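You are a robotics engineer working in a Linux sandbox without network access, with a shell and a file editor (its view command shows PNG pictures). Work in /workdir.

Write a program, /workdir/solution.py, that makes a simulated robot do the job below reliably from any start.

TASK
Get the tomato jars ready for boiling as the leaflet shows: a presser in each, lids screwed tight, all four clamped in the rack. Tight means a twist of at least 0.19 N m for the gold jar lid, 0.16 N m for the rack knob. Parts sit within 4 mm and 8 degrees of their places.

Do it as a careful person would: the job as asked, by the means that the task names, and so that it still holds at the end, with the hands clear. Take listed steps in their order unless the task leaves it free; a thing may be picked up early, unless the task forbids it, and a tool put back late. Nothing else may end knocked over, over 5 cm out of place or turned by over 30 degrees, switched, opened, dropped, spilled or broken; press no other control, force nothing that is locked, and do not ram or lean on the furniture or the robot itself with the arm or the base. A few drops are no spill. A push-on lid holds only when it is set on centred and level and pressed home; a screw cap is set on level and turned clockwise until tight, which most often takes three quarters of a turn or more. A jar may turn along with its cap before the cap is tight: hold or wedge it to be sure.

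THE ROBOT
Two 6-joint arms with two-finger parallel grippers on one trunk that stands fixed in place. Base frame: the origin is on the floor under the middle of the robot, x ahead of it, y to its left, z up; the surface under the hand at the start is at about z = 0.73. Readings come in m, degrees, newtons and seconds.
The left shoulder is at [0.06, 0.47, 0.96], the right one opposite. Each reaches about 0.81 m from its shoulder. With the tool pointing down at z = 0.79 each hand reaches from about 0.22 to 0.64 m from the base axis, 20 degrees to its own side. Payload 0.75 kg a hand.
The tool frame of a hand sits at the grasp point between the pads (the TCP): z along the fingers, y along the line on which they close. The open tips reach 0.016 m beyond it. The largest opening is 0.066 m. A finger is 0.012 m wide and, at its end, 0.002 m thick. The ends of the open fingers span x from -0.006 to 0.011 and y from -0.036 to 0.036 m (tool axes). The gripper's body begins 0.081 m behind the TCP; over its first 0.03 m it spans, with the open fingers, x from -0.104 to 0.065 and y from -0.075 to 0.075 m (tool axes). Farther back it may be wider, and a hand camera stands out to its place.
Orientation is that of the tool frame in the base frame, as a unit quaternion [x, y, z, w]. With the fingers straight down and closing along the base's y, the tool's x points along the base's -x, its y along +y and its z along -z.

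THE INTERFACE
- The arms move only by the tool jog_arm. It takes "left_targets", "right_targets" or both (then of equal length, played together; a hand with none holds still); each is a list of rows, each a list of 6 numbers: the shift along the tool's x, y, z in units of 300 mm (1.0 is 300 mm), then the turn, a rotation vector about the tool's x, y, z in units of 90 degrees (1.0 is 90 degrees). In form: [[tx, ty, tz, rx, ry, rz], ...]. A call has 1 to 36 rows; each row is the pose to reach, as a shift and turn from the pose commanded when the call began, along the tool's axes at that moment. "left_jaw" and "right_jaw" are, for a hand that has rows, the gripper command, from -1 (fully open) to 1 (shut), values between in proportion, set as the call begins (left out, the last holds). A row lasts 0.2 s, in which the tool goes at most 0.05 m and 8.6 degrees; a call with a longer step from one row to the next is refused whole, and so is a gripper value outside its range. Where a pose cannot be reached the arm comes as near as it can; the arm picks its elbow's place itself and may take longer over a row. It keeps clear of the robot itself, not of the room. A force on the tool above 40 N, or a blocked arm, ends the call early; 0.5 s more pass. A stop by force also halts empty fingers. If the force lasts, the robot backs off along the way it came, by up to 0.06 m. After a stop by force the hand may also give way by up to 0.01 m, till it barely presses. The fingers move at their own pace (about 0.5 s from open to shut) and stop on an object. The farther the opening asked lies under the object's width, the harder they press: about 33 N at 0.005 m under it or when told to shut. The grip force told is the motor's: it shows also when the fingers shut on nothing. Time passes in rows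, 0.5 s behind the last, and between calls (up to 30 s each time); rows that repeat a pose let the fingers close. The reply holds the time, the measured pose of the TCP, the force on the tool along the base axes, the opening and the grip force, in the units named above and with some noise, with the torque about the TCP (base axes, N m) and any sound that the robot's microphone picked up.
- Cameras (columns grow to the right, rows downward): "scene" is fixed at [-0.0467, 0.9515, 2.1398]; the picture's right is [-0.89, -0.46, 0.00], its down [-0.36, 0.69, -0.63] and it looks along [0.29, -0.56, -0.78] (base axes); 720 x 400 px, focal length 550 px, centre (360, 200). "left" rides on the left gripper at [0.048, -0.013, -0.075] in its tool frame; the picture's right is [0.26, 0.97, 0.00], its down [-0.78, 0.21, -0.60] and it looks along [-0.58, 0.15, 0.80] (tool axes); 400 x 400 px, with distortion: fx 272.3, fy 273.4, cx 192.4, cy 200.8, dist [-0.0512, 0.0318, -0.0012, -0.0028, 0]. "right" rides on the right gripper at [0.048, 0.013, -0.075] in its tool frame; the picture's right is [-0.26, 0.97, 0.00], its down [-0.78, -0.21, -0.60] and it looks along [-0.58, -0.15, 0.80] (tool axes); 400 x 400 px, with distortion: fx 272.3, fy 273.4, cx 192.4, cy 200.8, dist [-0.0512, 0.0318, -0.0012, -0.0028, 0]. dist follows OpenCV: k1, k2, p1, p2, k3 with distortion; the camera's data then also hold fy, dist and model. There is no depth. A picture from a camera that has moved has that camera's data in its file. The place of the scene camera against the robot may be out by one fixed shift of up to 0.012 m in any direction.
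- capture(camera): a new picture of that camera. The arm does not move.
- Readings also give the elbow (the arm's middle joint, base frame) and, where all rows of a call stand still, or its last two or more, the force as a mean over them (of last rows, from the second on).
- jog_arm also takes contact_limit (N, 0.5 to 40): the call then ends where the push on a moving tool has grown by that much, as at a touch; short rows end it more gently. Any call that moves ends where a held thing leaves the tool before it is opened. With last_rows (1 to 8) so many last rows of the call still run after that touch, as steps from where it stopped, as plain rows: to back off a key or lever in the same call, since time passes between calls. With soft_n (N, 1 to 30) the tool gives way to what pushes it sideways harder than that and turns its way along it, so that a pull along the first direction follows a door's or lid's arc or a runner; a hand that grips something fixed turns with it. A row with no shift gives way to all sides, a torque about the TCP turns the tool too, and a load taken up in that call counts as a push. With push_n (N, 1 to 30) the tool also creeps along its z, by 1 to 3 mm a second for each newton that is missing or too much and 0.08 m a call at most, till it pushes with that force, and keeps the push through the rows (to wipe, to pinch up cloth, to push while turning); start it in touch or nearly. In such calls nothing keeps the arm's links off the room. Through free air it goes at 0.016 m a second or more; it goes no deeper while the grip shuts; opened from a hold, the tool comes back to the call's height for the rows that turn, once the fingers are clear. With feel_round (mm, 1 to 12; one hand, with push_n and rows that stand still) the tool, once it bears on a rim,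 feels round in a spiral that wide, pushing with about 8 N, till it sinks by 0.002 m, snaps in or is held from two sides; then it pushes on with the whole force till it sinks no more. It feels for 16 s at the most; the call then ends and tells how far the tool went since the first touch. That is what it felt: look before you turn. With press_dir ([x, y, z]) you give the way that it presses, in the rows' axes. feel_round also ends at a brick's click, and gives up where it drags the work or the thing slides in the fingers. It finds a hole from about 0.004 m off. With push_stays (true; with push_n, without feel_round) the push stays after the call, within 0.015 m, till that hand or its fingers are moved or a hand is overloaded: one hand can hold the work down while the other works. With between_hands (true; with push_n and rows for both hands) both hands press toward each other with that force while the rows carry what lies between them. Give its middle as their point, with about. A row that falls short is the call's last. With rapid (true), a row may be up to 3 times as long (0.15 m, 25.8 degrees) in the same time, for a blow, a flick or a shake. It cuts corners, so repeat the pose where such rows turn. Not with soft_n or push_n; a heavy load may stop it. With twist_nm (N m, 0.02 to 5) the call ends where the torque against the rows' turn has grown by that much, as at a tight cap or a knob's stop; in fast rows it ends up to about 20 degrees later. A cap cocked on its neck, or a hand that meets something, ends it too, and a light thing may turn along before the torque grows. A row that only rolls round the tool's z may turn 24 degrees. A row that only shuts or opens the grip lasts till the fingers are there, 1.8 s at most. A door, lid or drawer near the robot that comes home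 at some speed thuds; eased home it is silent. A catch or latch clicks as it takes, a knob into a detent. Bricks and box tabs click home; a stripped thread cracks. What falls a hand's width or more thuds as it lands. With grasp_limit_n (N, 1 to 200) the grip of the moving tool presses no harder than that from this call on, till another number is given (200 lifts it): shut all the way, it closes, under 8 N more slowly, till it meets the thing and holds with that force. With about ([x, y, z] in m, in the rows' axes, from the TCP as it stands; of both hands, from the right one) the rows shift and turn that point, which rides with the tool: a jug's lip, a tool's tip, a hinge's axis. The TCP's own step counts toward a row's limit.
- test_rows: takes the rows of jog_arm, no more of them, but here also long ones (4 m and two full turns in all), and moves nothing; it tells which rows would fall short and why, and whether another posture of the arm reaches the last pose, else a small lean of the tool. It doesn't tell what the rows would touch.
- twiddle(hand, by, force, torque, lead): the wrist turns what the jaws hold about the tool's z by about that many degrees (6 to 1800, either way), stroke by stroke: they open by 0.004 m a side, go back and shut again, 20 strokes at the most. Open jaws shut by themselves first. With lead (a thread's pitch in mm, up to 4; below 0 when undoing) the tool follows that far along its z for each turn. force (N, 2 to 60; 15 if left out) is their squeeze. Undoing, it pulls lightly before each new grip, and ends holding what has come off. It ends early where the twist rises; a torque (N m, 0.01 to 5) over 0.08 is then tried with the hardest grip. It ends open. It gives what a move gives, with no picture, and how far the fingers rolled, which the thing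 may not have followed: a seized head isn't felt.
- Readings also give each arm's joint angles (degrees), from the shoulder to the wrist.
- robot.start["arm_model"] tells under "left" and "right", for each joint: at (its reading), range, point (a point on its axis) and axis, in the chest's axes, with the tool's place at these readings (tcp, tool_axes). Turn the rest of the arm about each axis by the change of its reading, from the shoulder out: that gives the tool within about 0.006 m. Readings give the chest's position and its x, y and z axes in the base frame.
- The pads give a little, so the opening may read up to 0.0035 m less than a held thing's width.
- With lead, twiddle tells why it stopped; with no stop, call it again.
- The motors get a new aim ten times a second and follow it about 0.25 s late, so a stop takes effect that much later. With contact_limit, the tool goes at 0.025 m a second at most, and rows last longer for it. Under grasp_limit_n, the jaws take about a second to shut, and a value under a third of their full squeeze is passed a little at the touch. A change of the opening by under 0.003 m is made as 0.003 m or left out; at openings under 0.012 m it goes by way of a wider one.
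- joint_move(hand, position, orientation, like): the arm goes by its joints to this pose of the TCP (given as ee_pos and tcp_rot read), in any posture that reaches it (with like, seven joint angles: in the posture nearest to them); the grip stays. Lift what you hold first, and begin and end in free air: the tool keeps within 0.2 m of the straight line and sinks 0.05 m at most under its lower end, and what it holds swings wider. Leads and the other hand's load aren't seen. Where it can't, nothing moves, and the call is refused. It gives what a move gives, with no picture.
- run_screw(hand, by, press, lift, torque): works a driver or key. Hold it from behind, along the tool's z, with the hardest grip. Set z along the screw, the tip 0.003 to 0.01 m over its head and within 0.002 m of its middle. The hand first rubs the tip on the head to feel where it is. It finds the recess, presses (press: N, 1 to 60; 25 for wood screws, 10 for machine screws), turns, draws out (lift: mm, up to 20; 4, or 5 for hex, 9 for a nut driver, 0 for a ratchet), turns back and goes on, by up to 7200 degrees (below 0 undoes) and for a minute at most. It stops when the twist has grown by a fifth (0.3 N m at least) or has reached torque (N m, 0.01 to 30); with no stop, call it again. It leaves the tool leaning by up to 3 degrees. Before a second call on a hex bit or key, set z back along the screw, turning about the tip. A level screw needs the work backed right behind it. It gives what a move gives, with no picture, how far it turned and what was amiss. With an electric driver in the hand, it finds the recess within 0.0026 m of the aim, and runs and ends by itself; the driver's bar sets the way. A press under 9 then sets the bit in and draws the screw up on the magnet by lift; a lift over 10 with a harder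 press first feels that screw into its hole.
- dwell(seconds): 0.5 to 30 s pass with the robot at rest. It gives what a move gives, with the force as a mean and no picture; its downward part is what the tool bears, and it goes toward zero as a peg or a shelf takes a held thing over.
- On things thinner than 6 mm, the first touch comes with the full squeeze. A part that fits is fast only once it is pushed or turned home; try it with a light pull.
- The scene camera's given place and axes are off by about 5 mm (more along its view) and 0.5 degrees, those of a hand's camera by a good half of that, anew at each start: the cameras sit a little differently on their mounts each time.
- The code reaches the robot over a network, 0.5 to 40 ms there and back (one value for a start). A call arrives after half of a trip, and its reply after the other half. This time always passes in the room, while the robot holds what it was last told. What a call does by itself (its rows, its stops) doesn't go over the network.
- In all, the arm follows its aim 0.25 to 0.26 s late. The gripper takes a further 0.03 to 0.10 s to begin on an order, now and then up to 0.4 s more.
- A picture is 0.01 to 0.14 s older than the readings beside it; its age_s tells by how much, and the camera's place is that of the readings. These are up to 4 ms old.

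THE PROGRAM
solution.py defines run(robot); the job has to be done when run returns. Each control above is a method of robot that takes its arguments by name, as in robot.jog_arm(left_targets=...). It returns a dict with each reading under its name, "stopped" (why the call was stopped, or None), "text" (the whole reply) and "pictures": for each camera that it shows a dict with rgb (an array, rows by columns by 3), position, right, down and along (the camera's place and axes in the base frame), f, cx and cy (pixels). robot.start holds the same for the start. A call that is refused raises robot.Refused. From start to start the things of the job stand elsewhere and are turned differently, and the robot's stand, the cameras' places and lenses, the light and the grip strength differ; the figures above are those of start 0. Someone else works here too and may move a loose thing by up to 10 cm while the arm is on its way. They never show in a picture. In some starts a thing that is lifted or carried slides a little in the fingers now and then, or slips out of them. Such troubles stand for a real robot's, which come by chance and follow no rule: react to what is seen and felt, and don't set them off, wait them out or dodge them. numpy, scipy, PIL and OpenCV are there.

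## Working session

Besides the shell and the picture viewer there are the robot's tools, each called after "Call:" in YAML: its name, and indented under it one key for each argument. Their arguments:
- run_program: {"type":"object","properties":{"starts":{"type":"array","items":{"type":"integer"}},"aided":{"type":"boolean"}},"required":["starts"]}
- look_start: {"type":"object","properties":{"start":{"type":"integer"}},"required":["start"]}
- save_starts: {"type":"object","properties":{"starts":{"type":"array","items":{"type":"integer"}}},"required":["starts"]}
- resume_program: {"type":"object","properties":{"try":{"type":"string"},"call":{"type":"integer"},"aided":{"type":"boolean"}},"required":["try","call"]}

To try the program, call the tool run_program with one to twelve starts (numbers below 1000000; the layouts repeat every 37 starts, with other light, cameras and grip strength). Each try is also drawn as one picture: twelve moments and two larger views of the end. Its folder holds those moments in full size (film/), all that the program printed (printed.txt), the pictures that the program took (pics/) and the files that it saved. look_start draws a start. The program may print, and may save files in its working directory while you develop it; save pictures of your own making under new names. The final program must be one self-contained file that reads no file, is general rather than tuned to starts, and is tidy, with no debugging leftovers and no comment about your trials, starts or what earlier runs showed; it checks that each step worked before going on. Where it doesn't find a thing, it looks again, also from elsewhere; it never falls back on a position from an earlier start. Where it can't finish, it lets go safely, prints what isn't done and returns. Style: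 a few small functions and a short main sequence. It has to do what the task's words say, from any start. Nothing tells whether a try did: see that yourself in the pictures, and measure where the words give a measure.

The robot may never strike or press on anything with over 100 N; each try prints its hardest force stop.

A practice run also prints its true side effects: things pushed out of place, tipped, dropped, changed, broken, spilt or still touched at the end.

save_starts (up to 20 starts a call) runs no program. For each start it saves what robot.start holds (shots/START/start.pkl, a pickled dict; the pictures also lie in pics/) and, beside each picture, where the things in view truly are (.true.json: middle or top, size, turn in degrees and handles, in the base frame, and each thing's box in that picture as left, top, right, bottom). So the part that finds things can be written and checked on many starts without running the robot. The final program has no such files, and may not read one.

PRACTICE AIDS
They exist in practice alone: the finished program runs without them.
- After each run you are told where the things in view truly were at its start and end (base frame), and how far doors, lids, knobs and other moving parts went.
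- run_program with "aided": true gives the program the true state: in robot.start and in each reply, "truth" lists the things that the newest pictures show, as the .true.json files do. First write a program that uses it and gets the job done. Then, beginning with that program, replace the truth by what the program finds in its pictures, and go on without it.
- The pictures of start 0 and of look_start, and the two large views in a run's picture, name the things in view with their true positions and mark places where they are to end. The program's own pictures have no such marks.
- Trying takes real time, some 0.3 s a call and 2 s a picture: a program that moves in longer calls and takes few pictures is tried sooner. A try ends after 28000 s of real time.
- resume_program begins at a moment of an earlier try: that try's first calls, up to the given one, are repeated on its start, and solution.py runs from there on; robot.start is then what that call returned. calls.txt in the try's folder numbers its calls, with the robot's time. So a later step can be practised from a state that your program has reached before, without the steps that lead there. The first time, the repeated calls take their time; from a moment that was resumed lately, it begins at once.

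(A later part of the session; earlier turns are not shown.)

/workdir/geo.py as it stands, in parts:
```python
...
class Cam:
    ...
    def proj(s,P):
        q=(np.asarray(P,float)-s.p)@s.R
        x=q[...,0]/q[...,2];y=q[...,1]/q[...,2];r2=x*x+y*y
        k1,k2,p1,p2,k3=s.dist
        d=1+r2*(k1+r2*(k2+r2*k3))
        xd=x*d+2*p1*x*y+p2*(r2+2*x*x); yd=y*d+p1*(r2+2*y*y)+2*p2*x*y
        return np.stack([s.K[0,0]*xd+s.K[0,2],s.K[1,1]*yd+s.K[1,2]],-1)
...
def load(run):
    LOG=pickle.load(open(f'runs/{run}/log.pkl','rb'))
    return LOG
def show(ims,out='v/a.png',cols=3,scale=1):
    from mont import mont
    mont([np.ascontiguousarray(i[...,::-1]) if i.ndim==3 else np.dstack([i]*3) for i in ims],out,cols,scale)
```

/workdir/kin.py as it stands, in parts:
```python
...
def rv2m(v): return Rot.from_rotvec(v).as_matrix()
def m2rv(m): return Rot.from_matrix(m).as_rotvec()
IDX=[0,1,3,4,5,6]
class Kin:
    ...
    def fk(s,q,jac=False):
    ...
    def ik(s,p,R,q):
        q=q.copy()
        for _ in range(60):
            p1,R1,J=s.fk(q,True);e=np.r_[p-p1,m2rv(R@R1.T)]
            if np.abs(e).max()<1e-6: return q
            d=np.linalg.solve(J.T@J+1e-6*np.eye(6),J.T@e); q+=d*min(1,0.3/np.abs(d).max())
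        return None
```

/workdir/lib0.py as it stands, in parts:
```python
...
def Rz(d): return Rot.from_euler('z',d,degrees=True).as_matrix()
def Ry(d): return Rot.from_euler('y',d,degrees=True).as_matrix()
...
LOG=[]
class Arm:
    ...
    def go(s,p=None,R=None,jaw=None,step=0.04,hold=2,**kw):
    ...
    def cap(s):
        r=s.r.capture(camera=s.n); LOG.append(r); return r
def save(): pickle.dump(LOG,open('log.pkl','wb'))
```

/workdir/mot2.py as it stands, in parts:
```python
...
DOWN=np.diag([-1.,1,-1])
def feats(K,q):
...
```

```bash
cd /workdir; cat > err.py <<'E'
from geo import *
from kin import *
from scipy.optimize import least_squares
np.set_printoptions(precision=2,suppress=True,linewidth=220)
for run,st in(('005_start7',7),('005_start9',9),('005_start0',0),('005_start3',3)):
    S=pickle.load(open(f'shots/{st}/start.pkl','rb'));F=pickle.load(open(f'runs/{run}/fits.pkl','rb'));LOG=load(run)
    for n in('right','left'):
        K=Kin(S,n);D=[]
        for f in F:
            if f['n']!=n or f['cnt']<44: continue
            q=np.radians(np.array(f['prev'][n+'_joint angles'])[IDX])
            p=np.array(f['prev'][n+'_ee_pos']);R=Rot.from_quat(f['prev'][n+'_tcp_rot']).as_matrix()
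            q=K.ik(p,R,q);J=K.fk(q,True)[2]
            E=f['R']@f['cR'].T;tp=f['p']+E@(p-f['cp'])
            if np.linalg.norm(tp-p)>0.014: continue
            tau=J.T@np.r_[f['prev'][n+'_ft_force'],f['prev'][n+'_torque']]
            D.append((q,p,R,f['cp'],f['cR'],f['p'],f['R'],J,tau))
        c=np.r_[F[0]['rack']['centre'][:2],0.735]
        def res(x,use):
            out=[]
            for q,p,R,cp,cR,tp,tR,J,tau in D:
                dq=np.radians(x[:6])
                p1,R1=K.fk(q+dq)
                Rm=R1@rv2m(np.radians(x[9:12]))@R.T
                Rb=rv2m(np.radians(x[15:18]))
                # predicted true camera
                cpp=p1+R1@(R.T@(cp-p)+x[6:9]*1e-3); cRR=Rm@cR
                cpp=c+Rb@(cpp-c)+x[12:15]*1e-3;cRR=Rb@cRR
                E=tR@cRR.T
                out.append(np.r_[(tp+E@(p1-cpp)-p1)*1000,np.degrees(m2rv(E))])
            out=np.array(out)
            if use: return out
            return np.r_[(out/[.5,.5,.5,.15,.15,.3]).ravel(),x[:6]/3,x[6:9]/3,x[9:12]/.3,x[12:15]/[.5,.5,1],x[15:18]/[.01,.01,.3]]
        r=least_squares(res,np.zeros(18),args=(False,),loss='soft_l1')
        o=res(r.x,True)
        print(run,n,len(D),'dq',r.x[:6],'mount',r.x[6:12],'base',r.x[12:],'res',o.std(0))
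        if run=='005_start0' or run=='005_start7':
            for d,e in zip(D,o):
                print('     ',e,'joint',np.degrees(np.linalg.solve(d[7],np.r_[e[:3]*1e-3,np.radians(e[3:])])),'tau',d[8],np.degrees(d[0]).round())
E
python3 err.py
```

```text
005_start7 right 25 dq [ 0.14 -0.06  0.18 -0.44 -0.07 -0.44] mount [ 1.06  2.29 -0.44 -0.03 -0.06 -0.02] base [ 0.41  0.33 -1.95  0.    0.    0.14] res [0.13 0.23 0.2  0.06 0.04 0.02]
      [-0.08  0.46 -0.49 -0.14 -0.07 -0.01] joint [ 0.14  0.11 -0.04 -0.14 -0.01  0.17] tau [ 0.38 -0.5  -3.8   0.14 -2.22 -0.04] [49.  2. 99. -0. 80. 48.]
      [-0.05  0.29 -0.53 -0.15 -0.07 -0.02] joint [ 0.12  0.1  -0.02 -0.15 -0.01  0.16] tau [ 0.33  0.52  0.02  0.17 -0.4  -0.08] [49.  2. 99. -0. 80. 48.]
      [ 0.36 -0.2   0.27  0.04  0.11  0.02] joint [-0.08  0.1  -0.22  0.09  0.16 -0.09] tau [ 0.41 -1.86 -5.02  0.05 -4.53 -0.1 ] [ 50.  44.  39.  -1. 109.   2.]
      [0.23 0.11 0.07 0.03 0.06 0.05] joint [-0.04  0.05 -0.09  0.08  0.05 -0.12] tau [ 0.26  0.25 -3.63  0.16 -2.52  0.17] [ 45.  14.  96.  -5.  65. -21.]
      [-0.14  0.31  0.09 -0.03 -0.02  0.03] joint [ 0.06  0.02 -0.05 -0.04  0.04  0.03] tau [-0.88  0.76  3.91 -0.21  2.39 -0.08] [ 47.  16.  94.  -5.  65. -19.]
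      [ 0.05  0.17  0.08 -0.03  0.04  0.03] joint [-0.01  0.05 -0.09  0.04  0.08 -0.07] tau [-0.02 -0.01 -3.48 -0.34 -2.21 -0.07] [ 61.  12. 103. -14.  58.  59.]
      [-0.05  0.31  0.07 -0.01 -0.02  0.01] joint [ 0.04  0.04 -0.07 -0.02  0.04  0.03] tau [-0.62  0.71  3.71  0.08  2.09 -0.11] [ 62.  12. 103. -14.  58.  60.]
      [-0.16 -0.19 -0.33  0.09 -0.05  0.01] joint [ 0.03 -0.09  0.17 -0.05 -0.17  0.08] tau [-0.34  0.74  2.58  0.07  1.34 -0.11] [ 69. -15. 119. -16.  62.  41.]
      [ 0.06 -0.26 -0.12  0.09 -0.   -0.02] joint [-0.05 -0.08  0.11  0.03 -0.12 -0.01] tau [-0.99  0.8   2.77 -0.17  1.29 -0.07] [ 69. -15. 119. -15.  62.  41.]
      [-0.07 -0.19 -0.22  0.04  0.03  0.02] joint [-0.06 -0.02  0.07  0.1  -0.05 -0.13] tau [ 0.28 -1.28 -2.29  0.19 -0.73  0.03] [ 47. -15. 126.   4.  47.  -8.]
      [ 0.07 -0.12  0.21 -0.05  0.06  0.03] joint [-0.05  0.01 -0.08  0.05  0.13 -0.09] tau [-0.7  -0.18 -2.3  -0.32 -1.29 -0.08] [ 49. -16. 126.   3.  48.  -5.]
      [-0.04  0.13  0.07  0.04  0.01 -0.02] joint [ 0.   -0.01 -0.01  0.02 -0.02  0.01] tau [-0.64  0.98  3.95  0.32  2.27 -0.14] [ 71.  21.  93. -24.  61.  84.]
      [-0.03  0.13 -0.08  0.01 -0.04 -0.01] joint [ 0.02  0.02  0.   -0.05 -0.02  0.07] tau [ 0.11 -0.07 -2.28 -0.31 -1.38 -0.02] [ 71.  19.  98. -25.  59.  85.]
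      [-0.09  0.35  0.04 -0.05 -0.03  0.02] joint [ 0.07  0.04 -0.06 -0.06  0.04  0.06] tau [-0.12  2.28  2.44  0.    0.5   0.1 ] [45.  8. 95. -1. 72. -5.]
      [ 0.1  -0.1  -0.08  0.02  0.01  0.02] joint [-0.04  0.    0.01  0.03 -0.02 -0.07] tau [ 0.47 -0.42 -3.58  0.17 -2.16  0.07] [ 43.   7. 100.  -1.  68.  -6.]
      [ 0.2   0.15  0.02 -0.05  0.06  0.02] joint [-0.01  0.16 -0.28  0.01  0.2  -0.03] tau [-0.37  2.25  4.94 -0.26  3.7  -0.1 ] [ 51.  42.  48.   1. 102.  57.]
      [ 0.17  0.02 -0.11 -0.11  0.04  0.04] joint [ 0.    0.16 -0.26 -0.04  0.21 -0.04] tau [-0.32 -0.95 -3.58 -0.17 -3.27 -0.1 ] [ 52.  42.  47.   1. 103.  57.]
      [ 0.14  0.12  0.08 -0.02 -0.    0.02] joint [ 0.    0.03 -0.07 -0.01  0.05 -0.02] tau [ 0.12 -0.33 -3.57  0.09 -2.17  0.13] [ 53.  12. 100.  -5.  63.  13.]
      [-0.14  0.1   0.24 -0.03 -0.    0.02] joint [ 0.03 -0.01 -0.04 -0.02  0.07  0.02] tau [ 0.11 -0.48 -2.66 -0.01 -1.47 -0.  ] [ 53.  12. 103.  -5.  60.  13.]
      [ 0.06 -0.17  0.07  0.03  0.03 -0.  ] joint [-0.03 -0.03  0.04  0.04 -0.01 -0.03] tau [-0.    1.96  4.5   0.27  3.05  0.07] [52. 34. 57. -5. 93.  5.]
      [-0.02 -0.36  0.09  0.03 -0.01  0.01] joint [-0.03 -0.11  0.16  0.01 -0.09 -0.03] tau [ 0.15 -1.9  -1.68  0.04 -0.42  0.07] [51. 34. 57. -5. 92.  4.]
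      [ 0.02 -0.28  0.04  0.03  0.02 -0.02] joint [-0.03 -0.06  0.08  0.03 -0.04 -0.01] tau [ 0.8  -0.38 -4.19  0.03 -3.07 -0.13] [61. 21. 77. -9. 79. 78.]
      [-0.16 -0.23  0.15  0.    0.    0.01] joint [ 0.   -0.06  0.07  0.   -0.01 -0.01] tau [ 0.07 -0.92 -2.17 -0.09 -1.32  0.04] [61. 23. 70. -9. 83. 78.]
      [-0.14 -0.31  0.08  0.08  0.    0.03] joint [-0.02 -0.13  0.19  0.03 -0.14 -0.02] tau [ 0.14 -1.89 -1.73 -0.04 -0.37  0.09] [ 65.  24.  77. -14.  76.  65.]
      [ 0.11  0.14 -0.27 -0.02  0.01 -0.01] joint [-0.01  0.06 -0.05  0.    0.01 -0.  ] tau [-0.8   2.73  2.8   0.18  0.74  0.11] [ 65.  22.  81. -14.  76.  65.]
005_start7 left 26 dq [ 1.17  0.41  0.1  -4.53  0.66  0.63] mount [ 1.64  1.07  0.75 -0.24 -0.03 -0.02] base [ 0.33 -4.85 -0.75  0.   -0.    0.15] res [0.26 0.21 0.41 0.04 0.04 0.03]
      [ 0.03 -0.01 -0.68  0.01 -0.05  0.02] joint [ 0.02  0.04  0.08 -0.09 -0.12  0.09] tau [0.21 0.92 3.82 0.43 2.46 0.13] [ 70.  24.  83. -10.  54.  35.]
      [ 0.34  0.32 -0.83 -0.03 -0.04 -0.01] joint [-0.04 -0.01  0.19 -0.05 -0.23 -0.  ] tau [0.14 0.71 2.17 0.21 1.3  0.07] [ 70.  24.  83. -10.  53.  35.]
      [-0.18  0.14  0.1  -0.09 -0.02  0.08] joint [ 0.01 -0.23  0.43  0.   -0.28  0.12] tau [-0.41  2.82  5.24  0.01  4.7  -0.14] [64. 53. 35. -5. 82. 53.]
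      [-0.09 -0.07  0.05 -0.05 -0.09  0.07] joint [ 0.04 -0.1   0.19 -0.08 -0.17  0.13] tau [ 0.33 -2.21 -4.5  -0.05 -3.77 -0.1 ] [64. 52. 41. -5. 78. 53.]
      [-0.19  0.12 -0.12  0.01 -0.02  0.01] joint [ 0.02 -0.04  0.08 -0.03 -0.04  0.04] tau [-0.24 -0.22 -3.66 -0.09 -2.63  0.11] [59. 21. 79. -2. 64. -6.]
      [-0.26  0.14 -0.03  0.02 -0.07 -0.  ] joint [ 0.05 -0.06  0.11 -0.09 -0.07  0.07] tau [-0.28 -0.21 -3.64 -0.06 -2.49  0.13] [57. 19. 83. -1. 61. -8.]
      [-0.16 -0.12 -0.32  0.01 -0.09  0.01] joint [ 0.07  0.02  0.05 -0.15 -0.08  0.15] tau [-0.37  0.4  -3.32 -0.24 -2.18 -0.08] [64. 14. 97. -6. 47. 28.]
      [ 0.2   0.39 -0.26 -0.    0.01 -0.03] joint [-0.06 -0.03  0.1   0.06 -0.07 -0.12] tau [-0.16  2.36  0.53 -0.05 -0.51 -0.05] [64. 13. 97. -6. 48. 28.]
      [ 0.36 -0.22  0.24 -0.05  0.01  0.  ] joint [-0.03  0.05 -0.14  0.04  0.04 -0.04] tau [ 0.66  2.    4.94  0.13  3.54 -0.13] [61. 39. 57. -1. 74. 29.]
      [ 0.15 -0.09  0.19 -0.04  0.03  0.01] joint [-0.03  0.01 -0.05  0.05  0.02 -0.02] tau [ 0.43 -0.63 -4.53  0.16 -3.82  0.07] [62. 37. 60. -1. 73. 30.]
      [ 0.15  0.03  0.16  0.03 -0.02 -0.03] joint [-0.01  0.01 -0.06 -0.02  0.06 -0.04] tau [ 0.5  -0.09 -4.1   0.19 -3.    0.1 ] [62. 25. 77. -0. 63. 14.]
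      [ 0.28  0.03 -0.03  0.01 -0.05  0.02] joint [-0.01  0.01 -0.01 -0.06 -0.02  0.03] tau [-0.1  -0.59 -4.15  0.03 -2.76  0.02] [62. 24. 81.  0. 61. 14.]
      [-0.35 -0.03 -0.53  0.03 -0.01 -0.05] joint [ 0.05  0.    0.1  -0.02 -0.08  0.  ] tau [-0.21 -0.22 -3.66  0.02 -2.56  0.13] [62.  8. 93. -3. 60.  6.]
      [ 0.21 -0.17  0.1   0.08  0.05 -0.05] joint [-0.03  0.09 -0.17  0.04  0.17 -0.1 ] tau [-0.34  0.99  3.75  0.02  2.3   0.05] [63.  9. 93. -3. 59.  7.]
      [-0.11 -0.42  0.4  -0.01  0.04  0.05] joint [ 0.02  0.14 -0.33  0.03  0.2   0.08] tau [ 0.01  2.97  5.4  -0.09  4.33  0.13] [59. 44. 41.  1. 91.  6.]
      [0.01 0.02 0.73 0.02 0.03 0.07] joint [-0.    0.05 -0.24  0.01  0.22  0.07] tau [ 0.96 -2.66 -2.31  0.47 -0.96  0.1 ] [58. 44. 41.  1. 90.  5.]
      [-0.01 -0.22 -0.05  0.04  0.01 -0.02] joint [ 0.02  0.07 -0.1  -0.01  0.07  0.  ] tau [-0.13 -0.09 -4.01 -0.06 -3.18 -0.09] [59. 26. 70. -0. 71.  7.]
      [-0.21 -0.12  0.42  0.   -0.03 -0.03] joint [ 0.04 -0.02 -0.05 -0.03  0.05  0.01] tau [0.38 1.63 4.41 0.18 2.86 0.13] [59. 27. 69. -0. 71.  7.]
      [ 0.1   0.02 -0.42  0.02  0.07  0.04] joint [-0.03  0.07 -0.07  0.06  0.04  0.  ] tau [-1.37  2.53  4.94  0.17  4.37 -0.14] [ 75.  49.  38. -17.  87.  60.]
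      [-0.48  0.35 -1.07 -0.   -0.02  0.03] joint [ 0.04 -0.18  0.54 -0.03 -0.33  0.18] tau [ 1.66 -1.96 -4.46  0.07 -4.1  -0.01] [ 75.  50.  40. -17.  85.  61.]
      [ 0.14 -0.04  0.21  0.04  0.08  0.02] joint [-0.03  0.1  -0.22  0.06  0.19 -0.02] tau [ 0.31  1.33 -1.01  0.11 -1.74  0.16] [62. 38. 53. -3. 85. -6.]
      [ 0.17 -0.08  0.13  0.05  0.02  0.04] joint [-0.01  0.1  -0.2  -0.01  0.16  0.02] tau [-0.14 -1.48 -5.22 -0.19 -4.29 -0.09] [62. 38. 53. -3. 85. -6.]
      [ 0.2   0.01 -0.14  0.02 -0.01  0.02] joint [-0.01  0.03 -0.03 -0.02  0.01  0.01] tau [ 0.14 -0.46 -4.36 -0.11 -3.09 -0.08] [64. 30. 76. -5. 60. 22.]
      [ 0.64  0.2  -0.14 -0.03 -0.04  0.03] joint [-0.07  0.    0.03 -0.02 -0.08 -0.03] tau [ 0.39  0.53 -0.72  0.12 -0.84 -0.03] [65. 31. 76. -5. 59. 23.]
      [-0.16 -0.38  0.51 -0.01 -0.02  0.02] joint [ 0.04  0.06 -0.19 -0.02  0.12  0.07] tau [-0.21  1.7   4.64 -0.22  3.61  0.11] [59. 35. 52.  4. 86. 22.]
      [-0.38 -0.38  0.37 -0.   -0.02  0.04] joint [ 0.06  0.06 -0.18 -0.03  0.1   0.11] tau [-0.2  -2.11 -3.69 -0.03 -3.04 -0.12] [59. 43. 38.  3. 93. 22.]
005_start9 right 26 dq [ 0.16  0.04  0.11  0.53 -1.36 -4.16] mount [ 2.07  0.9   2.6  -0.01 -0.35 -0.03] base [-0.54 -0.86 -1.62  0.   -0.   -0.23] res [0.25 0.21 0.18 0.03 0.03 0.02]
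005_start9 left 27 dq [ 1.    0.27  0.15 -3.    0.91  0.38] mount [-0.4   1.33  5.32 -0.23 -0.22 -0.01] base [ 4.3  -1.66 -1.08  0.   -0.    0.11] res [0.33 0.22 0.44 0.05 0.05 0.04]
005_start0 right 29 dq [ 1.85  0.31 -0.09 -4.45 -0.59  4.78] mount [-0.23 -0.54  2.99  0.02 -0.3   0.03] base [ 0.03  0.09 -1.29 -0.   -0.   -0.12] res [0.18 0.21 0.25 0.04 0.05 0.02]
      [0.13 0.21 0.35 0.02 0.08 0.02] joint [-0.04  0.06 -0.14  0.08  0.12 -0.07] tau [ 0.27 -0.27 -3.37  0.3  -2.03  0.17] [49.  3. 98.  0. 81. 48.]
      [0.07 0.26 0.3  0.02 0.07 0.  ] joint [-0.02  0.06 -0.13  0.07  0.11 -0.04] tau [ 0.35  0.23 -2.91  0.3  -1.99  0.12] [49.  3. 98.  0. 81. 48.]
      [-0.25  0.24 -0.14 -0.03 -0.07 -0.03] joint [ 0.09  0.02  0.01 -0.14 -0.02  0.18] tau [-0.43 -1.64 -1.74 -0.22 -0.36  0.05] [ 57.   9. 100. -12.  54.  45.]
      [-0.08 -0.42  0.07  0.03 -0.04 -0.01] joint [-0.01 -0.1   0.14 -0.04 -0.08  0.03] tau [-1.17  0.68  3.48 -0.15  2.04 -0.09] [ 58.  12.  95. -12.  56.  45.]
      [-0.09  0.14 -0.17 -0.01  0.06 -0.02] joint [ 0.    0.05 -0.05  0.05  0.04  0.  ] tau [-0.4   0.91  3.79  0.37  2.24  0.19] [ 57.  13.  90. -11.  65.  13.]
      [ 0.11  0.04  0.17 -0.05  0.07 -0.01] joint [-0.02  0.06 -0.13  0.05  0.14 -0.05] tau [-0.59  0.97  3.85  0.1   2.31 -0.1 ] [ 58.  15.  87. -11.  67.  14.]
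      [-0.04 -0.34  0.08  0.01  0.04 -0.01] joint [-0.03 -0.06  0.07  0.04 -0.01 -0.03] tau [-0.88  1.29  4.08  0.02  2.53 -0.12] [ 61.  20.  84. -12.  67.  29.]
      [ 0.01  0.07  0.09 -0.03  0.02 -0.02] joint [ 0.    0.03 -0.07  0.01  0.08  0.01] tau [-0.72  1.45  3.26 -0.02  1.75 -0.13] [ 61.  20.  80. -12.  70.  28.]
      [ 0.07  0.03 -0.35  0.02 -0.04  0.01] joint [ 0.01 -0.01  0.09 -0.03 -0.11  0.02] tau [-1.35  1.4   4.29 -0.05  2.96 -0.09] [ 65.  28.  65. -12.  82.  80.]
      [-0.14 -0.42 -0.18  0.06 -0.03  0.02] joint [-0.   -0.16  0.31 -0.01 -0.21  0.03] tau [-0.13 -1.6  -3.42 -0.39 -2.16 -0.13] [ 66.  30.  63. -13.  82.  81.]
      [-0.25  0.11 -0.06  0.01 -0.11 -0.02] joint [ 0.08 -0.03  0.08 -0.15 -0.09  0.18] tau [ 0.74  0.13 -3.19  0.12 -2.14  0.09] [ 57.  11. 100.  -9.  54.  45.]
      [-0.19 -0.01 -0.21 -0.02 -0.1  -0.02] joint [ 0.07 -0.02  0.09 -0.15 -0.1   0.16] tau [ 0.7  -0.14 -3.74  0.08 -2.52  0.08] [ 55.  11. 100.  -8.  53.  44.]
      [ 0.22 -0.21 -0.14 -0.01 -0.01 -0.04] joint [-0.03  0.01  0.02 -0.03 -0.01  0.03] tau [ 0.    0.08 -3.47 -0.11 -1.98  0.19] [ 62.   5. 112. -17.  44.  41.]
      [-0.05  0.04 -0.16  0.01 -0.01 -0.02] joint [ 0.01  0.01  0.02 -0.03 -0.04  0.06] tau [ 0.51 -0.02 -3.11 -0.07 -1.78  0.1 ] [ 63.   5. 112. -17.  45.  41.]
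      [ 0.01 -0.11 -0.36 -0.02  0.02 -0.02] joint [-0.01  0.02  0.03  0.01 -0.03  0.02] tau [-0.86  1.33  4.3   0.12  2.66 -0.17] [ 66.  27.  78. -18.  70.  55.]
      [ 0.1  -0.12  0.2  -0.01  0.02 -0.04] joint [-0.02 -0.01 -0.03  0.02  0.05  0.  ] tau [-0.2   0.48  0.76  0.    0.27 -0.09] [ 67.  27.  78. -18.  71.  56.]
      [ 0.15  0.05 -0.25 -0.05 -0.02 -0.05] joint [ 0.01  0.06 -0.04 -0.06  0.03  0.08] tau [ 0.7   0.   -3.36 -0.06 -2.1   0.06] [ 60.  13. 102. -14.  52.  40.]
      [-0.03  0.09 -0.28 -0.02 -0.03 -0.05] joint [ 0.04  0.04  0.   -0.08 -0.02  0.13] tau [ 0.51  0.25 -2.94 -0.16 -2.12 -0.05] [ 60.  11. 103. -14.  53.  39.]
      [-0.39 -0.17 -0.12  0.09 -0.07 -0.01] joint [ 0.03 -0.18  0.33 -0.02 -0.26  0.07] tau [ 0.15  1.56  4.55  0.16  3.24 -0.15] [56. 30. 61. -7. 84. 53.]
      [-0.21 -0.17 -0.07  0.07 -0.02  0.01] joint [ 0.   -0.13  0.24  0.02 -0.17  0.01] tau [-0.42  2.28  4.98  0.1   3.44  0.16] [56. 32. 57. -6. 86. 53.]
      [-0.15  0.27  0.28 -0.05 -0.06  0.03] joint [ 0.08 -0.01 -0.05 -0.11  0.04  0.09] tau [ 0.25 -0.35 -3.53  0.33 -2.13  0.11] [ 44.   9.  98.   7.  60. -26.]
      [-0.25 -0.02  0.4  -0.05 -0.05  0.03] joint [ 0.05 -0.06 -0.01 -0.09  0.05  0.06] tau [-0.   -0.44 -3.46  0.22 -2.02  0.09] [ 44.   9.  99.   7.  59. -26.]
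      [ 0.2  -0.15  0.1   0.06 -0.01 -0.  ] joint [-0.04 -0.05  0.06  0.02 -0.07 -0.03] tau [-0.45  1.34  4.56 -0.06  2.95 -0.14] [58. 24. 75. -5. 72. 54.]
      [ 0.05 -0.16  0.04  0.01 -0.01  0.01] joint [-0.01 -0.03  0.05 -0.   -0.03 -0.02] tau [-0.53  1.33  4.41 -0.03  2.95 -0.09] [60. 25. 75. -5. 71. 56.]
      [ 0.36  0.44  0.84 -0.12 -0.02  0.04] joint [ 0.05  0.43 -0.97 -0.09  0.6   0.09] tau [ 0.51  2.71  4.39 -0.16  3.67  0.17] [ 40.  48.  34.   9. 101.  25.]
      [ 0.18  0.03 -0.1   0.01  0.03 -0.02] joint [-0.03  0.03 -0.03  0.04 -0.   -0.02] tau [ 0.06 -0.04 -3.65 -0.32 -2.52 -0.11] [ 60.  17.  87. -10.  65.  28.]
      [ 0.13 -0.11 -0.04  0.01  0.05 -0.02] joint [-0.04  0.01 -0.01  0.06  0.02 -0.04] tau [-0.62  1.21  3.77  0.12  2.24  0.01] [ 60.  19.  85. -10.  66.  28.]
      [ 0.27  0.27 -0.09 -0.01 -0.03 -0.04] joint [ 0.01  0.07 -0.08 -0.05  0.    0.07] tau [-0.3   0.25 -3.66 -0.29 -2.49 -0.13] [53. 16. 94. -1. 58. 39.]
      [ 0.08  0.17  0.01  0.01 -0.04 -0.02] joint [ 0.02  0.02 -0.02 -0.04 -0.02  0.05] tau [-0.17  0.43  3.86 -0.09  2.43 -0.07] [55. 16. 93. -2. 59. 41.]
005_start0 left 28 dq [ 0.99  0.53 -0.48 -1.57 -1.14 -0.76] mount [ 0.7   0.94  1.43 -0.66 -0.44  0.  ] base [-2.09  1.79 -3.48  0.   -0.01  1.02] res [0.43 0.26 0.64 0.06 0.04 0.04]
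      [ 0.    0.04 -0.05 -0.03 -0.01  0.01] joint [-0.01 -0.03  0.07  0.01 -0.07  0.01] tau [0.05 1.38 4.44 0.12 3.46 0.11] [55. 40. 57. -0. 72. 22.]
      [-0.21  0.13  0.04 -0.03 -0.   -0.04] joint [ 0.   -0.09  0.17  0.02 -0.1  -0.04] tau [0.65 1.67 4.51 0.26 3.62 0.11] [55. 42. 50. -0. 76. 21.]
      [ 0.16  0.29  0.03 -0.08 -0.09 -0.04] joint [-0.02 -0.24  0.47 -0.02 -0.34 -0.04] tau [ 0.14  2.63  5.01  0.04  4.39 -0.09] [55. 53. 37. -3. 83. 53.]
      [ 0.51  0.48  0.29 -0.12  0.01  0.02] joint [-0.1  -0.14  0.21  0.08 -0.17 -0.08] tau [0.84 2.31 3.96 0.37 2.76 0.08] [55. 47. 50. -3. 76. 54.]
      [-0.39  0.04  0.43  0.09  0.   -0.05] joint [ 0.05  0.01 -0.1  -0.05  0.16 -0.01] tau [0.49 2.48 4.63 0.1  4.2  0.14] [ 49.  49.  34.   2.  93. -16.]
      [-0.35 -0.11  0.32  0.13 -0.   -0.05] joint [ 0.06  0.09 -0.24 -0.08  0.25  0.02] tau [-0.25  1.22 -0.62 -0.07 -1.4  -0.08] [ 52.  45.  41.   2.  90. -13.]
      [-0.28  0.16 -0.23  0.01  0.01 -0.01] joint [ 0.01 -0.09  0.22  0.   -0.11  0.02] tau [-0.76  2.89  5.19 -0.03  4.11 -0.08] [57. 46. 42. -5. 88. 10.]
      [-0.54  0.1  -0.15  0.02 -0.06 -0.03] joint [ 0.06 -0.19  0.38 -0.06 -0.21  0.04] tau [-0.19  2.88  4.95  0.09  4.06  0.13] [56. 46. 38. -5. 92.  9.]
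      [ 0.36 -0.07  0.39 -0.02  0.03  0.01] joint [-0.04  0.09 -0.24  0.04  0.16 -0.01] tau [ 0.13 -2.13 -1.6  -0.04 -0.46 -0.14] [50. 46. 48.  5. 79. 13.]
      [ 0.08  0.24  0.45 -0.01 -0.02 -0.04] joint [-0.02 -0.08  0.07 -0.   -0.01 -0.06] tau [ 0.42  2.29  4.72 -0.06  4.41 -0.13] [50. 53. 35.  5. 86. 13.]
      [-0.21  0.19 -0.7   0.02 -0.05  0.03] joint [ 0.04 -0.02  0.18 -0.09 -0.15  0.11] tau [ 0.11  0.54 -2.74 -0.15 -2.32 -0.09] [65. 24. 79. -9. 63. 48.]
      [-0.08  0.37 -0.92  0.   -0.06  0.02] joint [ 0.02 -0.05  0.26 -0.09 -0.23  0.1 ] tau [ 0.47  0.6  -2.17  0.01 -1.87 -0.08] [ 65.  23.  79. -10.  63.  48.]
      [ 0.55 -0.35  0.9  -0.    0.01  0.07] joint [-0.02  0.06 -0.27 -0.02  0.21  0.07] tau [-0.06  0.29 -3.14  0.08 -2.13  0.08] [49. 16. 94.  4. 52.  2.]
      [ 0.11 -0.45  0.56 -0.05 -0.    0.04] joint [ 0.02  0.03 -0.14  0.01  0.07  0.06] tau [-0.3   0.48  3.06 -0.2   1.9  -0.05] [50. 15. 89.  3. 57.  3.]
      [ 0.29  0.27 -0.28 -0.08 -0.06 -0.06] joint [-0.04 -0.17  0.39  0.01 -0.32 -0.08] tau [-1.28  2.4   4.84 -0.36  4.23 -0.09] [57. 50. 39. -5. 82. 51.]
      [ 0.44 -0.03 -0.15 -0.05 -0.02 -0.07] joint [-0.04  0.03 -0.01  0.03 -0.07 -0.1 ] tau [ 0.02  0.39  1.25 -0.03  1.35 -0.02] [57. 52. 36. -4. 82. 51.]
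      [ 0.18 -0.46  1.32  0.02  0.02  0.03] joint [ 0.03  0.05 -0.35 -0.03  0.31  0.11] tau [-0.32  0.3  -3.6   0.13 -3.06  0.11] [ 44.  28.  73.   8.  66. -26.]
      [ 0.63 -0.23  1.38  0.07  0.09  0.07] joint [-0.03  0.11 -0.47 -0.04  0.46  0.12] tau [-1.04 -0.06 -3.71 -0.13 -2.7  -0.07] [ 44.  25.  80.   9.  62. -27.]
      [ 0.35  0.13  0.29  0.   -0.02  0.07] joint [-0.03 -0.01 -0.05 -0.04  0.04  0.06] tau [-0.52  0.18 -2.9  -0.08 -1.89 -0.06] [ 50.  13.  98.   7.  50. -11.]
      [ 0.53 -0.06  0.4   0.01 -0.    0.07] joint [-0.04  0.04 -0.15 -0.04  0.11  0.06] tau [0.43 0.94 0.68 0.15 0.23 0.07] [ 50.  13.  98.   7.  51. -11.]
      [ 0.03  0.41 -0.06  0.01  0.04  0.04] joint [-0.04 -0.05  0.09  0.03 -0.01  0.  ] tau [-0.38  1.72  4.57 -0.14  3.08 -0.06] [56. 34. 65.  1. 71. 10.]
      [ 0.17  0.23 -0.13  0.04 -0.02  0.03] joint [-0.01 -0.    0.03 -0.04 -0.    0.02] tau [-0.46  1.44  4.37 -0.17  3.02 -0.06] [56. 35. 65.  1. 69. 10.]
      [-1.24 -0.48 -0.5   0.13 -0.02  0.03] joint [ 0.25  0.08 -0.01 -0.17  0.11  0.31] tau [ 0.11 -0.42 -3.59 -0.31 -2.36 -0.09] [ 67.   3.  97. -11.  62.  16.]
      [-0.58 -0.06 -0.86  0.07 -0.03  0.02] joint [ 0.12  0.03  0.13 -0.11 -0.08  0.18] tau [ 0.06  2.47  1.84  0.17  0.1  -0.03] [ 67.   3.  96. -11.  63.  16.]
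      [-0.5  -0.1  -1.06  0.08 -0.07  0.03] joint [ 0.11  0.03  0.16 -0.14 -0.12  0.18] tau [-0.39  0.85  3.76  0.03  2.56 -0.11] [ 66.  20.  76. -10.  72.  28.]
      [-0.43  0.09 -1.35  0.02 -0.04  0.04] joint [ 0.07 -0.02  0.29 -0.09 -0.25  0.17] tau [-0.64 -0.53  1.35 -0.14  1.22 -0.08] [ 66.  20.  76. -10.  71.  28.]
      [-0.35 -0.1  -0.36 -0.06 -0.05  0.05] joint [ 0.05 -0.06  0.18 -0.03 -0.19  0.12] tau [-0.14  0.99  3.9  -0.03  2.7  -0.09] [60. 26. 71. -4. 73. 40.]
      [-0.45 -0.23 -0.36  0.   -0.07  0.02] joint [ 0.09 -0.02  0.11 -0.09 -0.11  0.13] tau [0.16 2.5  2.03 0.13 0.48 0.05] [60. 25. 71. -4. 75. 40.]
005_start3 right 26 dq [-1.05 -0.27  0.03  2.89  0.19  1.39] mount [-2.09  1.22  2.31 -0.27 -0.02  0.  ] base [-0.46 -0.89 -1.1   0.    0.    0.07] res [0.23 0.18 0.42 0.04 0.04 0.04]
005_start3 left 27 dq [ 0.33  0.31 -0.04 -0.26 -0.71 -1.84] mount [ 6.14 -2.28 -3.11 -0.23 -0.08  0.03] base [-1.15  1.13 -0.21  0.   -0.01  0.16] res [0.27 0.23 0.54 0.07 0.04 0.02]
```

```bash
cd /workdir; python3 - <<'E'
from geo import *
LOG=load('005_start0')
ims=[]
for i,r in enumerate(LOG):
    if r['pictures'] and 'cmd' not in LOG[i-1]:
        n,p=list(r['pictures'].items())[0]
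        print(n,LOG[i-1][n+'_finger_gap'])
        ims.append(p['rgb'])
show([np.clip(255*(i/255.)**0.6,0,255).astype(np.uint8) for i in ims[:5]+ims[6:7]],cols=3,scale=1.5)
E
```

```text
right 0.066
right 0.05
right 0.033
right 0.017
right 0.0
right 0.0658
left 0.066
left 0.05
left 0.033
left 0.017
left 0.0
left 0.066
```

View /workdir/v/a.png

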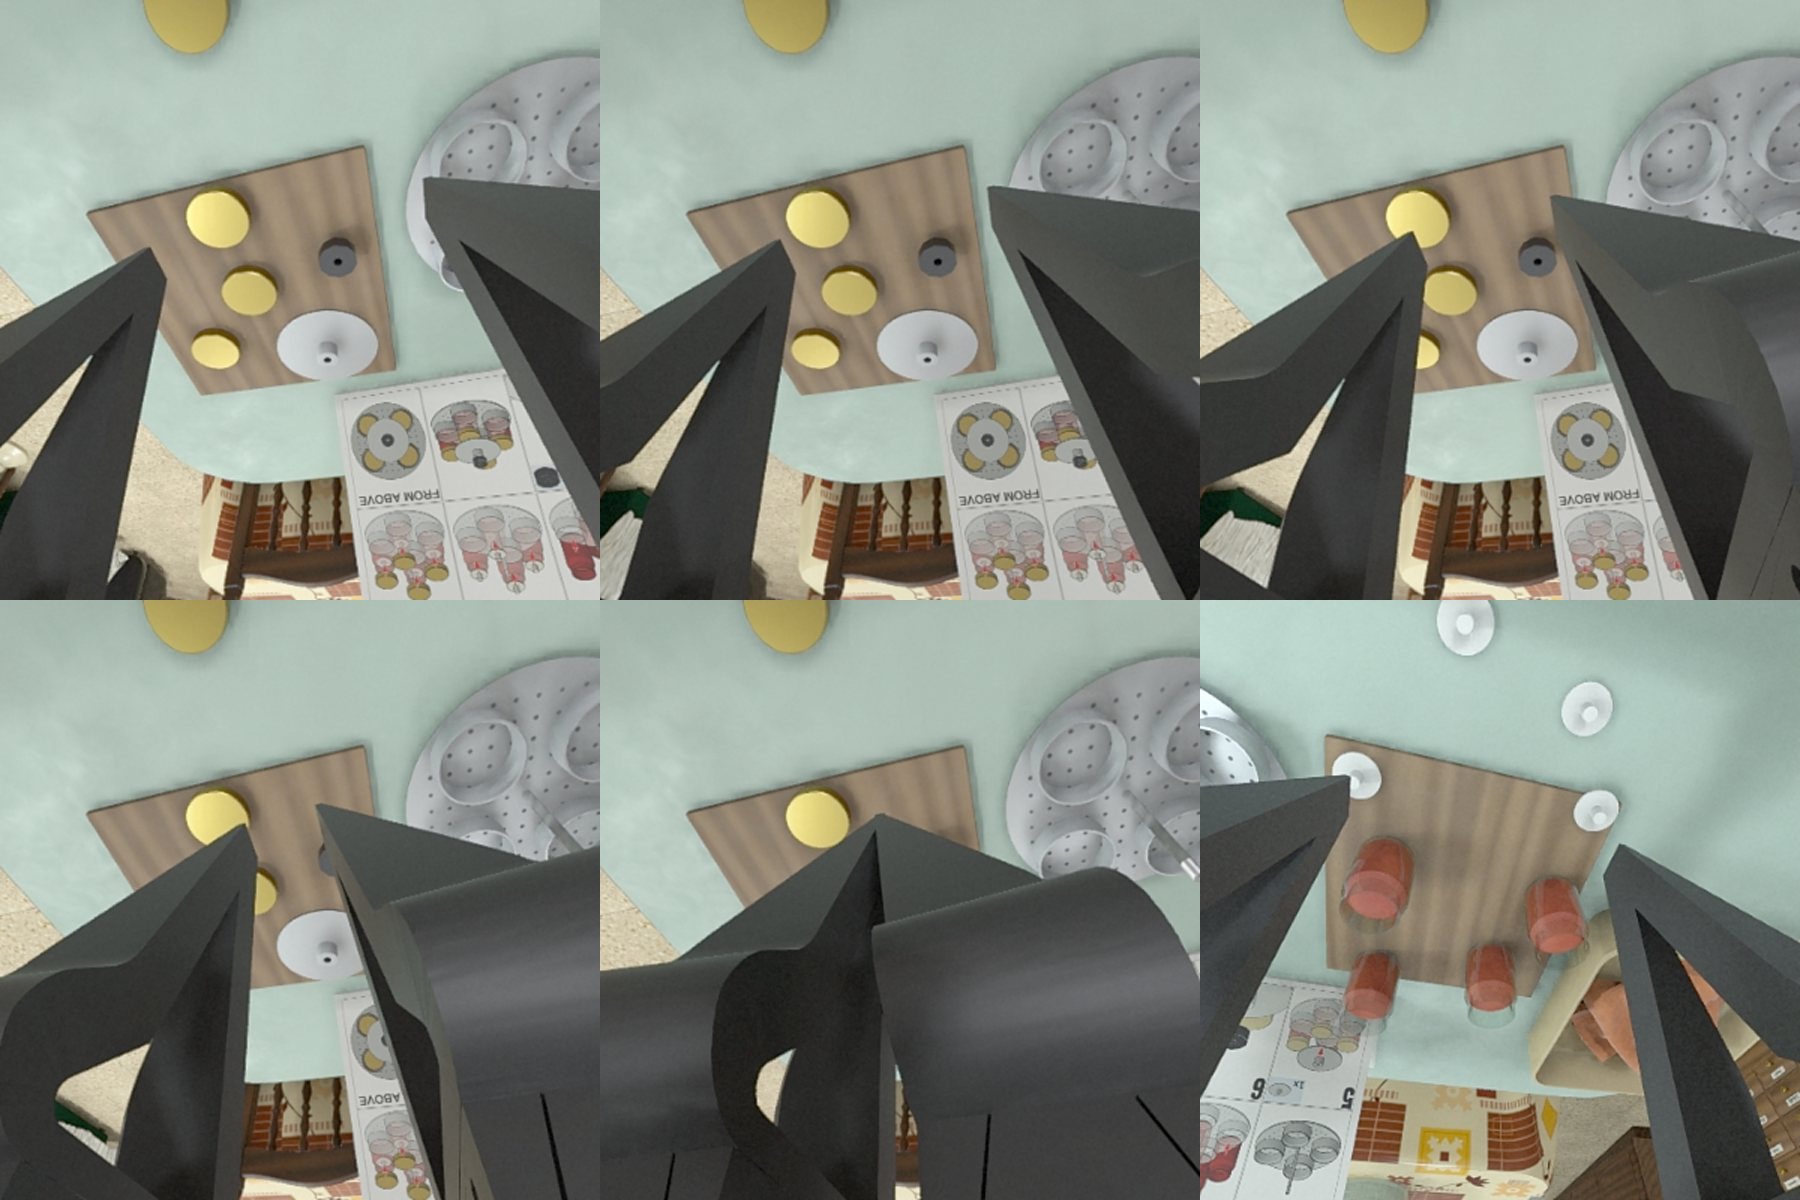

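```bash
cd /workdir; cat > mot3.py <<'E'
from mot2 import *
sets=[]
for run,st in(('005_start7',7),('005_start9',9),('005_start0',0),('005_start3',3)):
    S=pickle.load(open(f'shots/{st}/start.pkl','rb'));LOG=load(run)
    for n in('right','left'):
        K=Kin(S,n);D=[]
        for r in LOG:
            if 'cmd' not in r or r['cmd'][0]!=n: continue
            q=np.radians(np.array(r[n+'_joint angles'])[IDX])
            p=np.array(r[n+'_ee_pos']);R=Rot.from_quat(r[n+'_tcp_rot']).as_matrix()
            q=K.ik(p,R,q); qc=K.ik(r['cmd'][1],r['cmd'][2],q);J=K.fk(qc,True)[2]
            D.append((q,qc,np.linalg.inv(J),feats(K,q),J))
        sets.append([np.array([d[k] for d in D]) for k in range(5)]+[run,n,K])
def pred(x,k):
    Q,QC,JI,FE,JJ=sets[k][:5];y=x[14+4*k:18+4*k]
    qc=QC+JI[:,:,:3]@(y[:3]*1e-3)
    f=np.radians(x[:6])*(1+y[3]);g=x[6:14]
    Gm=np.array([[0,0,0,0],[g[0],g[1],g[2],0],[0,g[3],g[4],0],[0,0,g[5],0],[0,0,g[6],g[7]],[0,0,0,0]])
    c=qc-np.radians((FE*Gm).sum(2))
    return np.clip(Q[:-1],c[1:]-f,c[1:]+f)
def res(x):
    o=[]
    for k,s in enumerate(sets):
        small=np.abs(np.diff(s[1],axis=0)).max(1)<np.radians(8)
        o.append(np.degrees(pred(x,k)-s[0][1:])[small].ravel()); o.append([x[17+4*k]*.5])
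    return np.concatenate(o+[x[6:14]*.01])
r=least_squares(res,np.r_[[.3]*6,np.zeros(8),np.tile([0,0,10,0],8)],loss='soft_l1',f_scale=0.05)
print(r.x[:6],r.x[6:14]);print(r.x[14:].reshape(-1,4))
for k,s in enumerate(sets):
    small=np.abs(np.diff(s[1],axis=0)).max(1)<np.radians(8)
    e=pred(r.x,k)-s[0][1:];ep=np.einsum('nij,nj->ni',s[4][1:],e)
    print(s[5:7],np.degrees(e[small]).mean(0),np.degrees(e[small]).std(0),ep[small,:3].std(0)*1000,'big',ep[~small,:3].std(0)*1000)
print(feats(sets[0][7],sets[0][7].q0))
E
python3 mot3.py
cat > t4.py <<'E'
def run(robot):
    L=Arm(robot,'left');R=Arm(robot,'right')
    L.go([0.33,0.16,1.0],DOWN)
    R.go([0.31,-0.13,0.96],Rz(80)@Ry(-50)@DOWN,hold=4)
    for yaw,j in((0,-1),(-90,-1),(-90,0.5),(-45,0.5)):
        r=L.go(None,Rz(yaw)@DOWN,jaw=j,hold=4);print(r['text']);R.cap()
    R.go([0.31,-0.05,0.96],Rz(80)@Ry(-50)@DOWN,hold=4)
    for yaw,j in((0,-1),(-90,-1),(-90,0.5)):
        r=L.go(None,Rz(yaw)@DOWN,jaw=j,hold=4);print('reach' in r['text']);R.cap()
    save()
E
cat lib0.py t4.py > solution.py
```

```text
[0.4  0.79 0.57 0.19 0.21 0.39] [ 0.52  2.16 -2.06  1.98  1.64  2.92  0.26 -0.53]
[[ 1.56  0.15  8.49 -0.08]
 [ 1.98  0.4   9.18  0.14]
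 [ 2.41  0.38 10.68  0.17]
 [ 1.07 -0.69  6.75 -0.04]
 [ 1.99  0.79  8.33 -0.02]
 [ 1.79 -0.98  9.1  -0.09]
 [ 1.74 -0.17  8.75  0.04]
 [ 1.28  0.29  7.34 -0.07]]
['005_start7', 'right'] [-0.08 -0.03  0.03 -0.02 -0.    0.05] [0.12 0.17 0.22 0.11 0.21 0.17] [0.85 0.75 1.17] big [1.76 1.34 1.94]
['005_start7', 'left'] [-0.06 -0.03  0.08 -0.   -0.    0.01] [0.11 0.24 0.51 0.08 0.34 0.12] [1.06 0.86 1.69] big [2.79 2.5  2.79]
['005_start9', 'right'] [-0.07  0.01  0.05 -0.02 -0.03  0.06] [0.14 0.2  0.48 0.14 0.36 0.23] [1.17 1.14 1.88] big [2.95 1.89 1.2 ]
['005_start9', 'left'] [-0.02 -0.04 -0.02  0.01  0.01  0.04] [0.09 0.18 0.34 0.07 0.25 0.18] [0.84 0.8  1.3 ] big [1.61 1.69 1.35]
['005_start0', 'right'] [-0.1  -0.03 -0.   -0.01  0.01  0.08] [0.11 0.13 0.15 0.07 0.14 0.12] [0.78 0.65 0.83] big [1.3  0.98 0.64]
['005_start0', 'left'] [-0.02 -0.   -0.02 -0.   -0.    0.03] [0.08 0.17 0.28 0.08 0.27 0.12] [0.59 0.58 0.98] big [1.41 0.96 1.39]
['005_start3', 'right'] [-0.06 -0.03  0.01 -0.02 -0.01  0.07] [0.11 0.1  0.24 0.11 0.23 0.15] [0.87 0.61 1.08] big [2.63 1.63 2.39]
['005_start3', 'left'] [-0.06  0.05  0.06 -0.01  0.03  0.02] [0.13 0.12 0.22 0.08 0.18 0.11] [0.94 0.77 1.05] big [1.83 1.31 1.22]
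[[ 0.    0.    0.    0.  ]
 [-0.11 -0.41  0.    0.13]
 [ 0.   -0.3   0.    0.13]
 [ 0.    0.   -0.    0.15]
 [ 0.    0.    0.    0.13]
 [ 0.    0.    0.   -0.  ]]
```

Call:
run_program:
  starts: [7]
  aided: true

```text
start 7: the program ran to its end; ended at 25 s after 17 calls; force stops 0; side effects: none; picture: runs/006_start7/film.png
truly, at the start (base frame, m): boiling rack middle [0.42, -0.098, 0.794], turned 180.0 degrees; small tomato jar middle [0.464, 0.08, 0.779], turned -90.0 degrees; jar presser middle [0.373, 0.067, 0.746], turned -143.0 degrees; small tomato jar middle [0.5, 0.251, 0.779], turned 179.0 degrees; jar presser middle [0.391, 0.131, 0.746], turned -90.0 degrees; small tomato jar middle [0.578, 0.07, 0.779], turned 56.0 degrees; jar presser middle [0.278, 0.279, 0.738], turned -92.0 degrees; small tomato jar middle [0.602, 0.201, 0.779], turned -17.0 degrees; jar presser middle [0.273, 0.17, 0.738], turned -64.0 degrees; clamp plate middle [0.594, -0.3, 0.748], turned -90.0 degrees; gold jar lid middle [0.405, -0.27, 0.744], turned -90.0 degrees; gold jar lid middle [0.262, -0.326, 0.736], turned -141.0 degrees; gold jar lid middle [0.487, -0.27, 0.744], turned -90.0 degrees; gold jar lid middle [0.536, -0.456, 0.744], turned 169.0 degrees; rack knob middle [0.465, -0.44, 0.748], turned -90.0 degrees; tomato jar board middle [0.504, 0.165, 0.734], turned -90.0 degrees
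truly, at the end (base frame, m): boiling rack middle [0.42, -0.098, 0.794], turned 180.0 degrees; small tomato jar middle [0.464, 0.08, 0.779], turned -90.0 degrees; jar presser middle [0.373, 0.067, 0.746], turned -143.0 degrees; small tomato jar middle [0.5, 0.251, 0.779], turned 179.0 degrees; jar presser middle [0.391, 0.131, 0.746], turned -90.0 degrees; small tomato jar middle [0.578, 0.07, 0.779], turned 56.0 degrees; jar presser middle [0.278, 0.279, 0.738], turned -92.0 degrees; small tomato jar middle [0.602, 0.201, 0.779], turned -17.0 degrees; jar presser middle [0.273, 0.17, 0.738], turned -64.0 degrees; clamp plate middle [0.594, -0.3, 0.748], turned -90.0 degrees; gold jar lid middle [0.405, -0.27, 0.744], turned -90.0 degrees; gold jar lid middle [0.262, -0.326, 0.736], turned -141.0 degrees; gold jar lid middle [0.487, -0.27, 0.744], turned -90.0 degrees; gold jar lid middle [0.536, -0.456, 0.744], turned 169.0 degrees; rack knob middle [0.465, -0.44, 0.748], turned -90.0 degrees; tomato jar board middle [0.504, 0.165, 0.734], turned -90.0 degrees
9]
left_tcp_rot: [0.708, 0.706, 0.001, -0.013]
left_ft_force: [7.5, -10.1, 1.8]
left_mean force: [7.43, -10.43, 2.0]
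left_torque: [0.16, 0.02, 0.13]
left_finger_gap: 0.0659
left_grip_force: 0.1
left_joint angles: [49.1, 12.0, 0.0, 86.4, 0.0, 83.1, -41.1]
left_elbow: [0.1388, 0.379, 1.241]
right_ee_pos: [0.3091, -0.1281, 0.9659]
right_tcp_rot: [-0.586, 0.694, 0.27, 0.32]
right_ft_force: [0.4, 2.5, 4.5]
right_mean force: [0.33, 2.49, 4.49]
right_torque: [-0.03, -0.05, -0.12]
right_finger_gap: 0.0659
right_grip_force: 0.1
right_joint angles: [40.6, -2.6, 0.0, 126.4, 66.2, 32.2, -90.8]
right_elbow: [0.0951, -0.4398, 1.2619]
left joints allow a turn about the tool's z of: [130.0, -210.0]
chest position: [0.0, -0.0001, 0.9599]
chest axes: [[1.0, 0.0, 0.0], [0.0, 1.0, 0.0], [0.0, 0.0, 1.0]]
time: 12.5
left_ee_pos: [0.3299, 0.159, 0.9977]
left_tcp_rot: [0.708, 0.706, 0.002, -0.014]
left_ft_force: [3.1, -4.7, 0.2]
left_mean force: [4.43, -5.75, -0.36]
left_torque: [-0.13, 0.03, 0.05]
left_finger_gap: 0.0163
left_grip_force: 0.0
left_joint angles: [49.1, 12.0, 0.0, 86.4, -0.2, 83.2, -41.1]
left_elbow: [0.1388, 0.379, 1.241]
right_ee_pos: [0.3091, -0.1281, 0.9659]
right_tcp_rot: [-0.586, 0.694, 0.27, 0.32]
right_ft_force: [0.0, 3.4, 3.9]
right_mean force: [0.28, 2.17, 4.45]
right_torque: [-0.05, -0.06, -0.11]
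right_finger_gap: 0.0659
right_grip_force: 0.1
right_joint angles: [40.6, -2.6, 0.0, 126.4, 66.2, 32.2, -90.8]
right_elbow: [0.0951, -0.4398, 1.2619]
left joints allow a turn about the tool's z of: [130.0, -210.0]
chest position: [0.0, -0.0001, 0.9599]
chest axes: [[1.0, 0.0, 0.0], [0.0, 1.0, 0.0], [0.0, 0.0, 1.0]]
time: 15.1
left_ee_pos: [0.3295, 0.1591, 0.9977]
left_tcp_rot: [0.387, 0.922, 0.007, -0.012]
left_ft_force: [3.7, -4.3, -0.1]
left_mean force: [3.96, -4.72, -0.87]
left_torque: [-0.16, -0.11, -0.15]
left_finger_gap: 0.0163
left_grip_force: 0.0
left_joint angles: [49.1, 12.0, 0.0, 86.4, -0.1, 83.3, 3.6]
left_elbow: [0.1388, 0.379, 1.241]
right_ee_pos: [0.3091, -0.1281, 0.9659]
right_tcp_rot: [-0.586, 0.694, 0.27, 0.32]
right_ft_force: [-0.6, 2.1, 4.5]
right_mean force: [0.34, 2.37, 4.68]
right_torque: [-0.05, -0.04, -0.06]
right_finger_gap: 0.0659
right_grip_force: 0.1
right_joint angles: [40.6, -2.6, 0.0, 126.4, 66.2, 32.2, -90.8]
right_elbow: [0.0951, -0.4398, 1.2619]
left joints allow a turn about the tool's z of: [170.0, -170.0]
chest position: [0.0, -0.0001, 0.9599]
chest axes: [[1.0, 0.0, 0.0], [0.0, 1.0, 0.0], [0.0, 0.0, 1.0]]
False
False
False
```

```bash
cd /workdir; python3 - <<'E'
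from geo import *
LOG=load('006_start7')
ims=[]
for i,r in enumerate(LOG):
    if r['pictures']:
        c=Cam(r['pictures']['right']);prev=LOG[i-1]
        p=np.array(prev['left_ee_pos']);R=Rot.from_quat(prev['left_tcp_rot']).as_matrix()
        # orthographic resample on the plane through the TCP facing the camera
        ax=0 if abs(R[0,0])>abs(R[0,1]) else 1
        u,v=np.meshgrid(np.arange(-0.15,0.15,0.0005),np.arange(-0.24,0.04,0.0005))
        P=p+u[...,None]*R[:,ax]+v[...,None]*R[:,2]
        uv=c.proj(P).astype(np.float32);im=cv2.remap(c.rgb,uv[...,0],uv[...,1],cv2.INTER_CUBIC)
        im=np.clip(255*(im/255.)**0.55,0,255).astype(np.uint8)
        for k in range(0,600,40):
            for l in range(0,560,40): cv2.circle(im,(k+20,l),1,(255,0,0),-1)
        cv2.circle(im,(300,480),3,(0,255,0),-1)
        ims.append(im)
show([ims[i] for i in (0,1,2,4,5,6)],cols=3)
E
```

```text
(no output)
```

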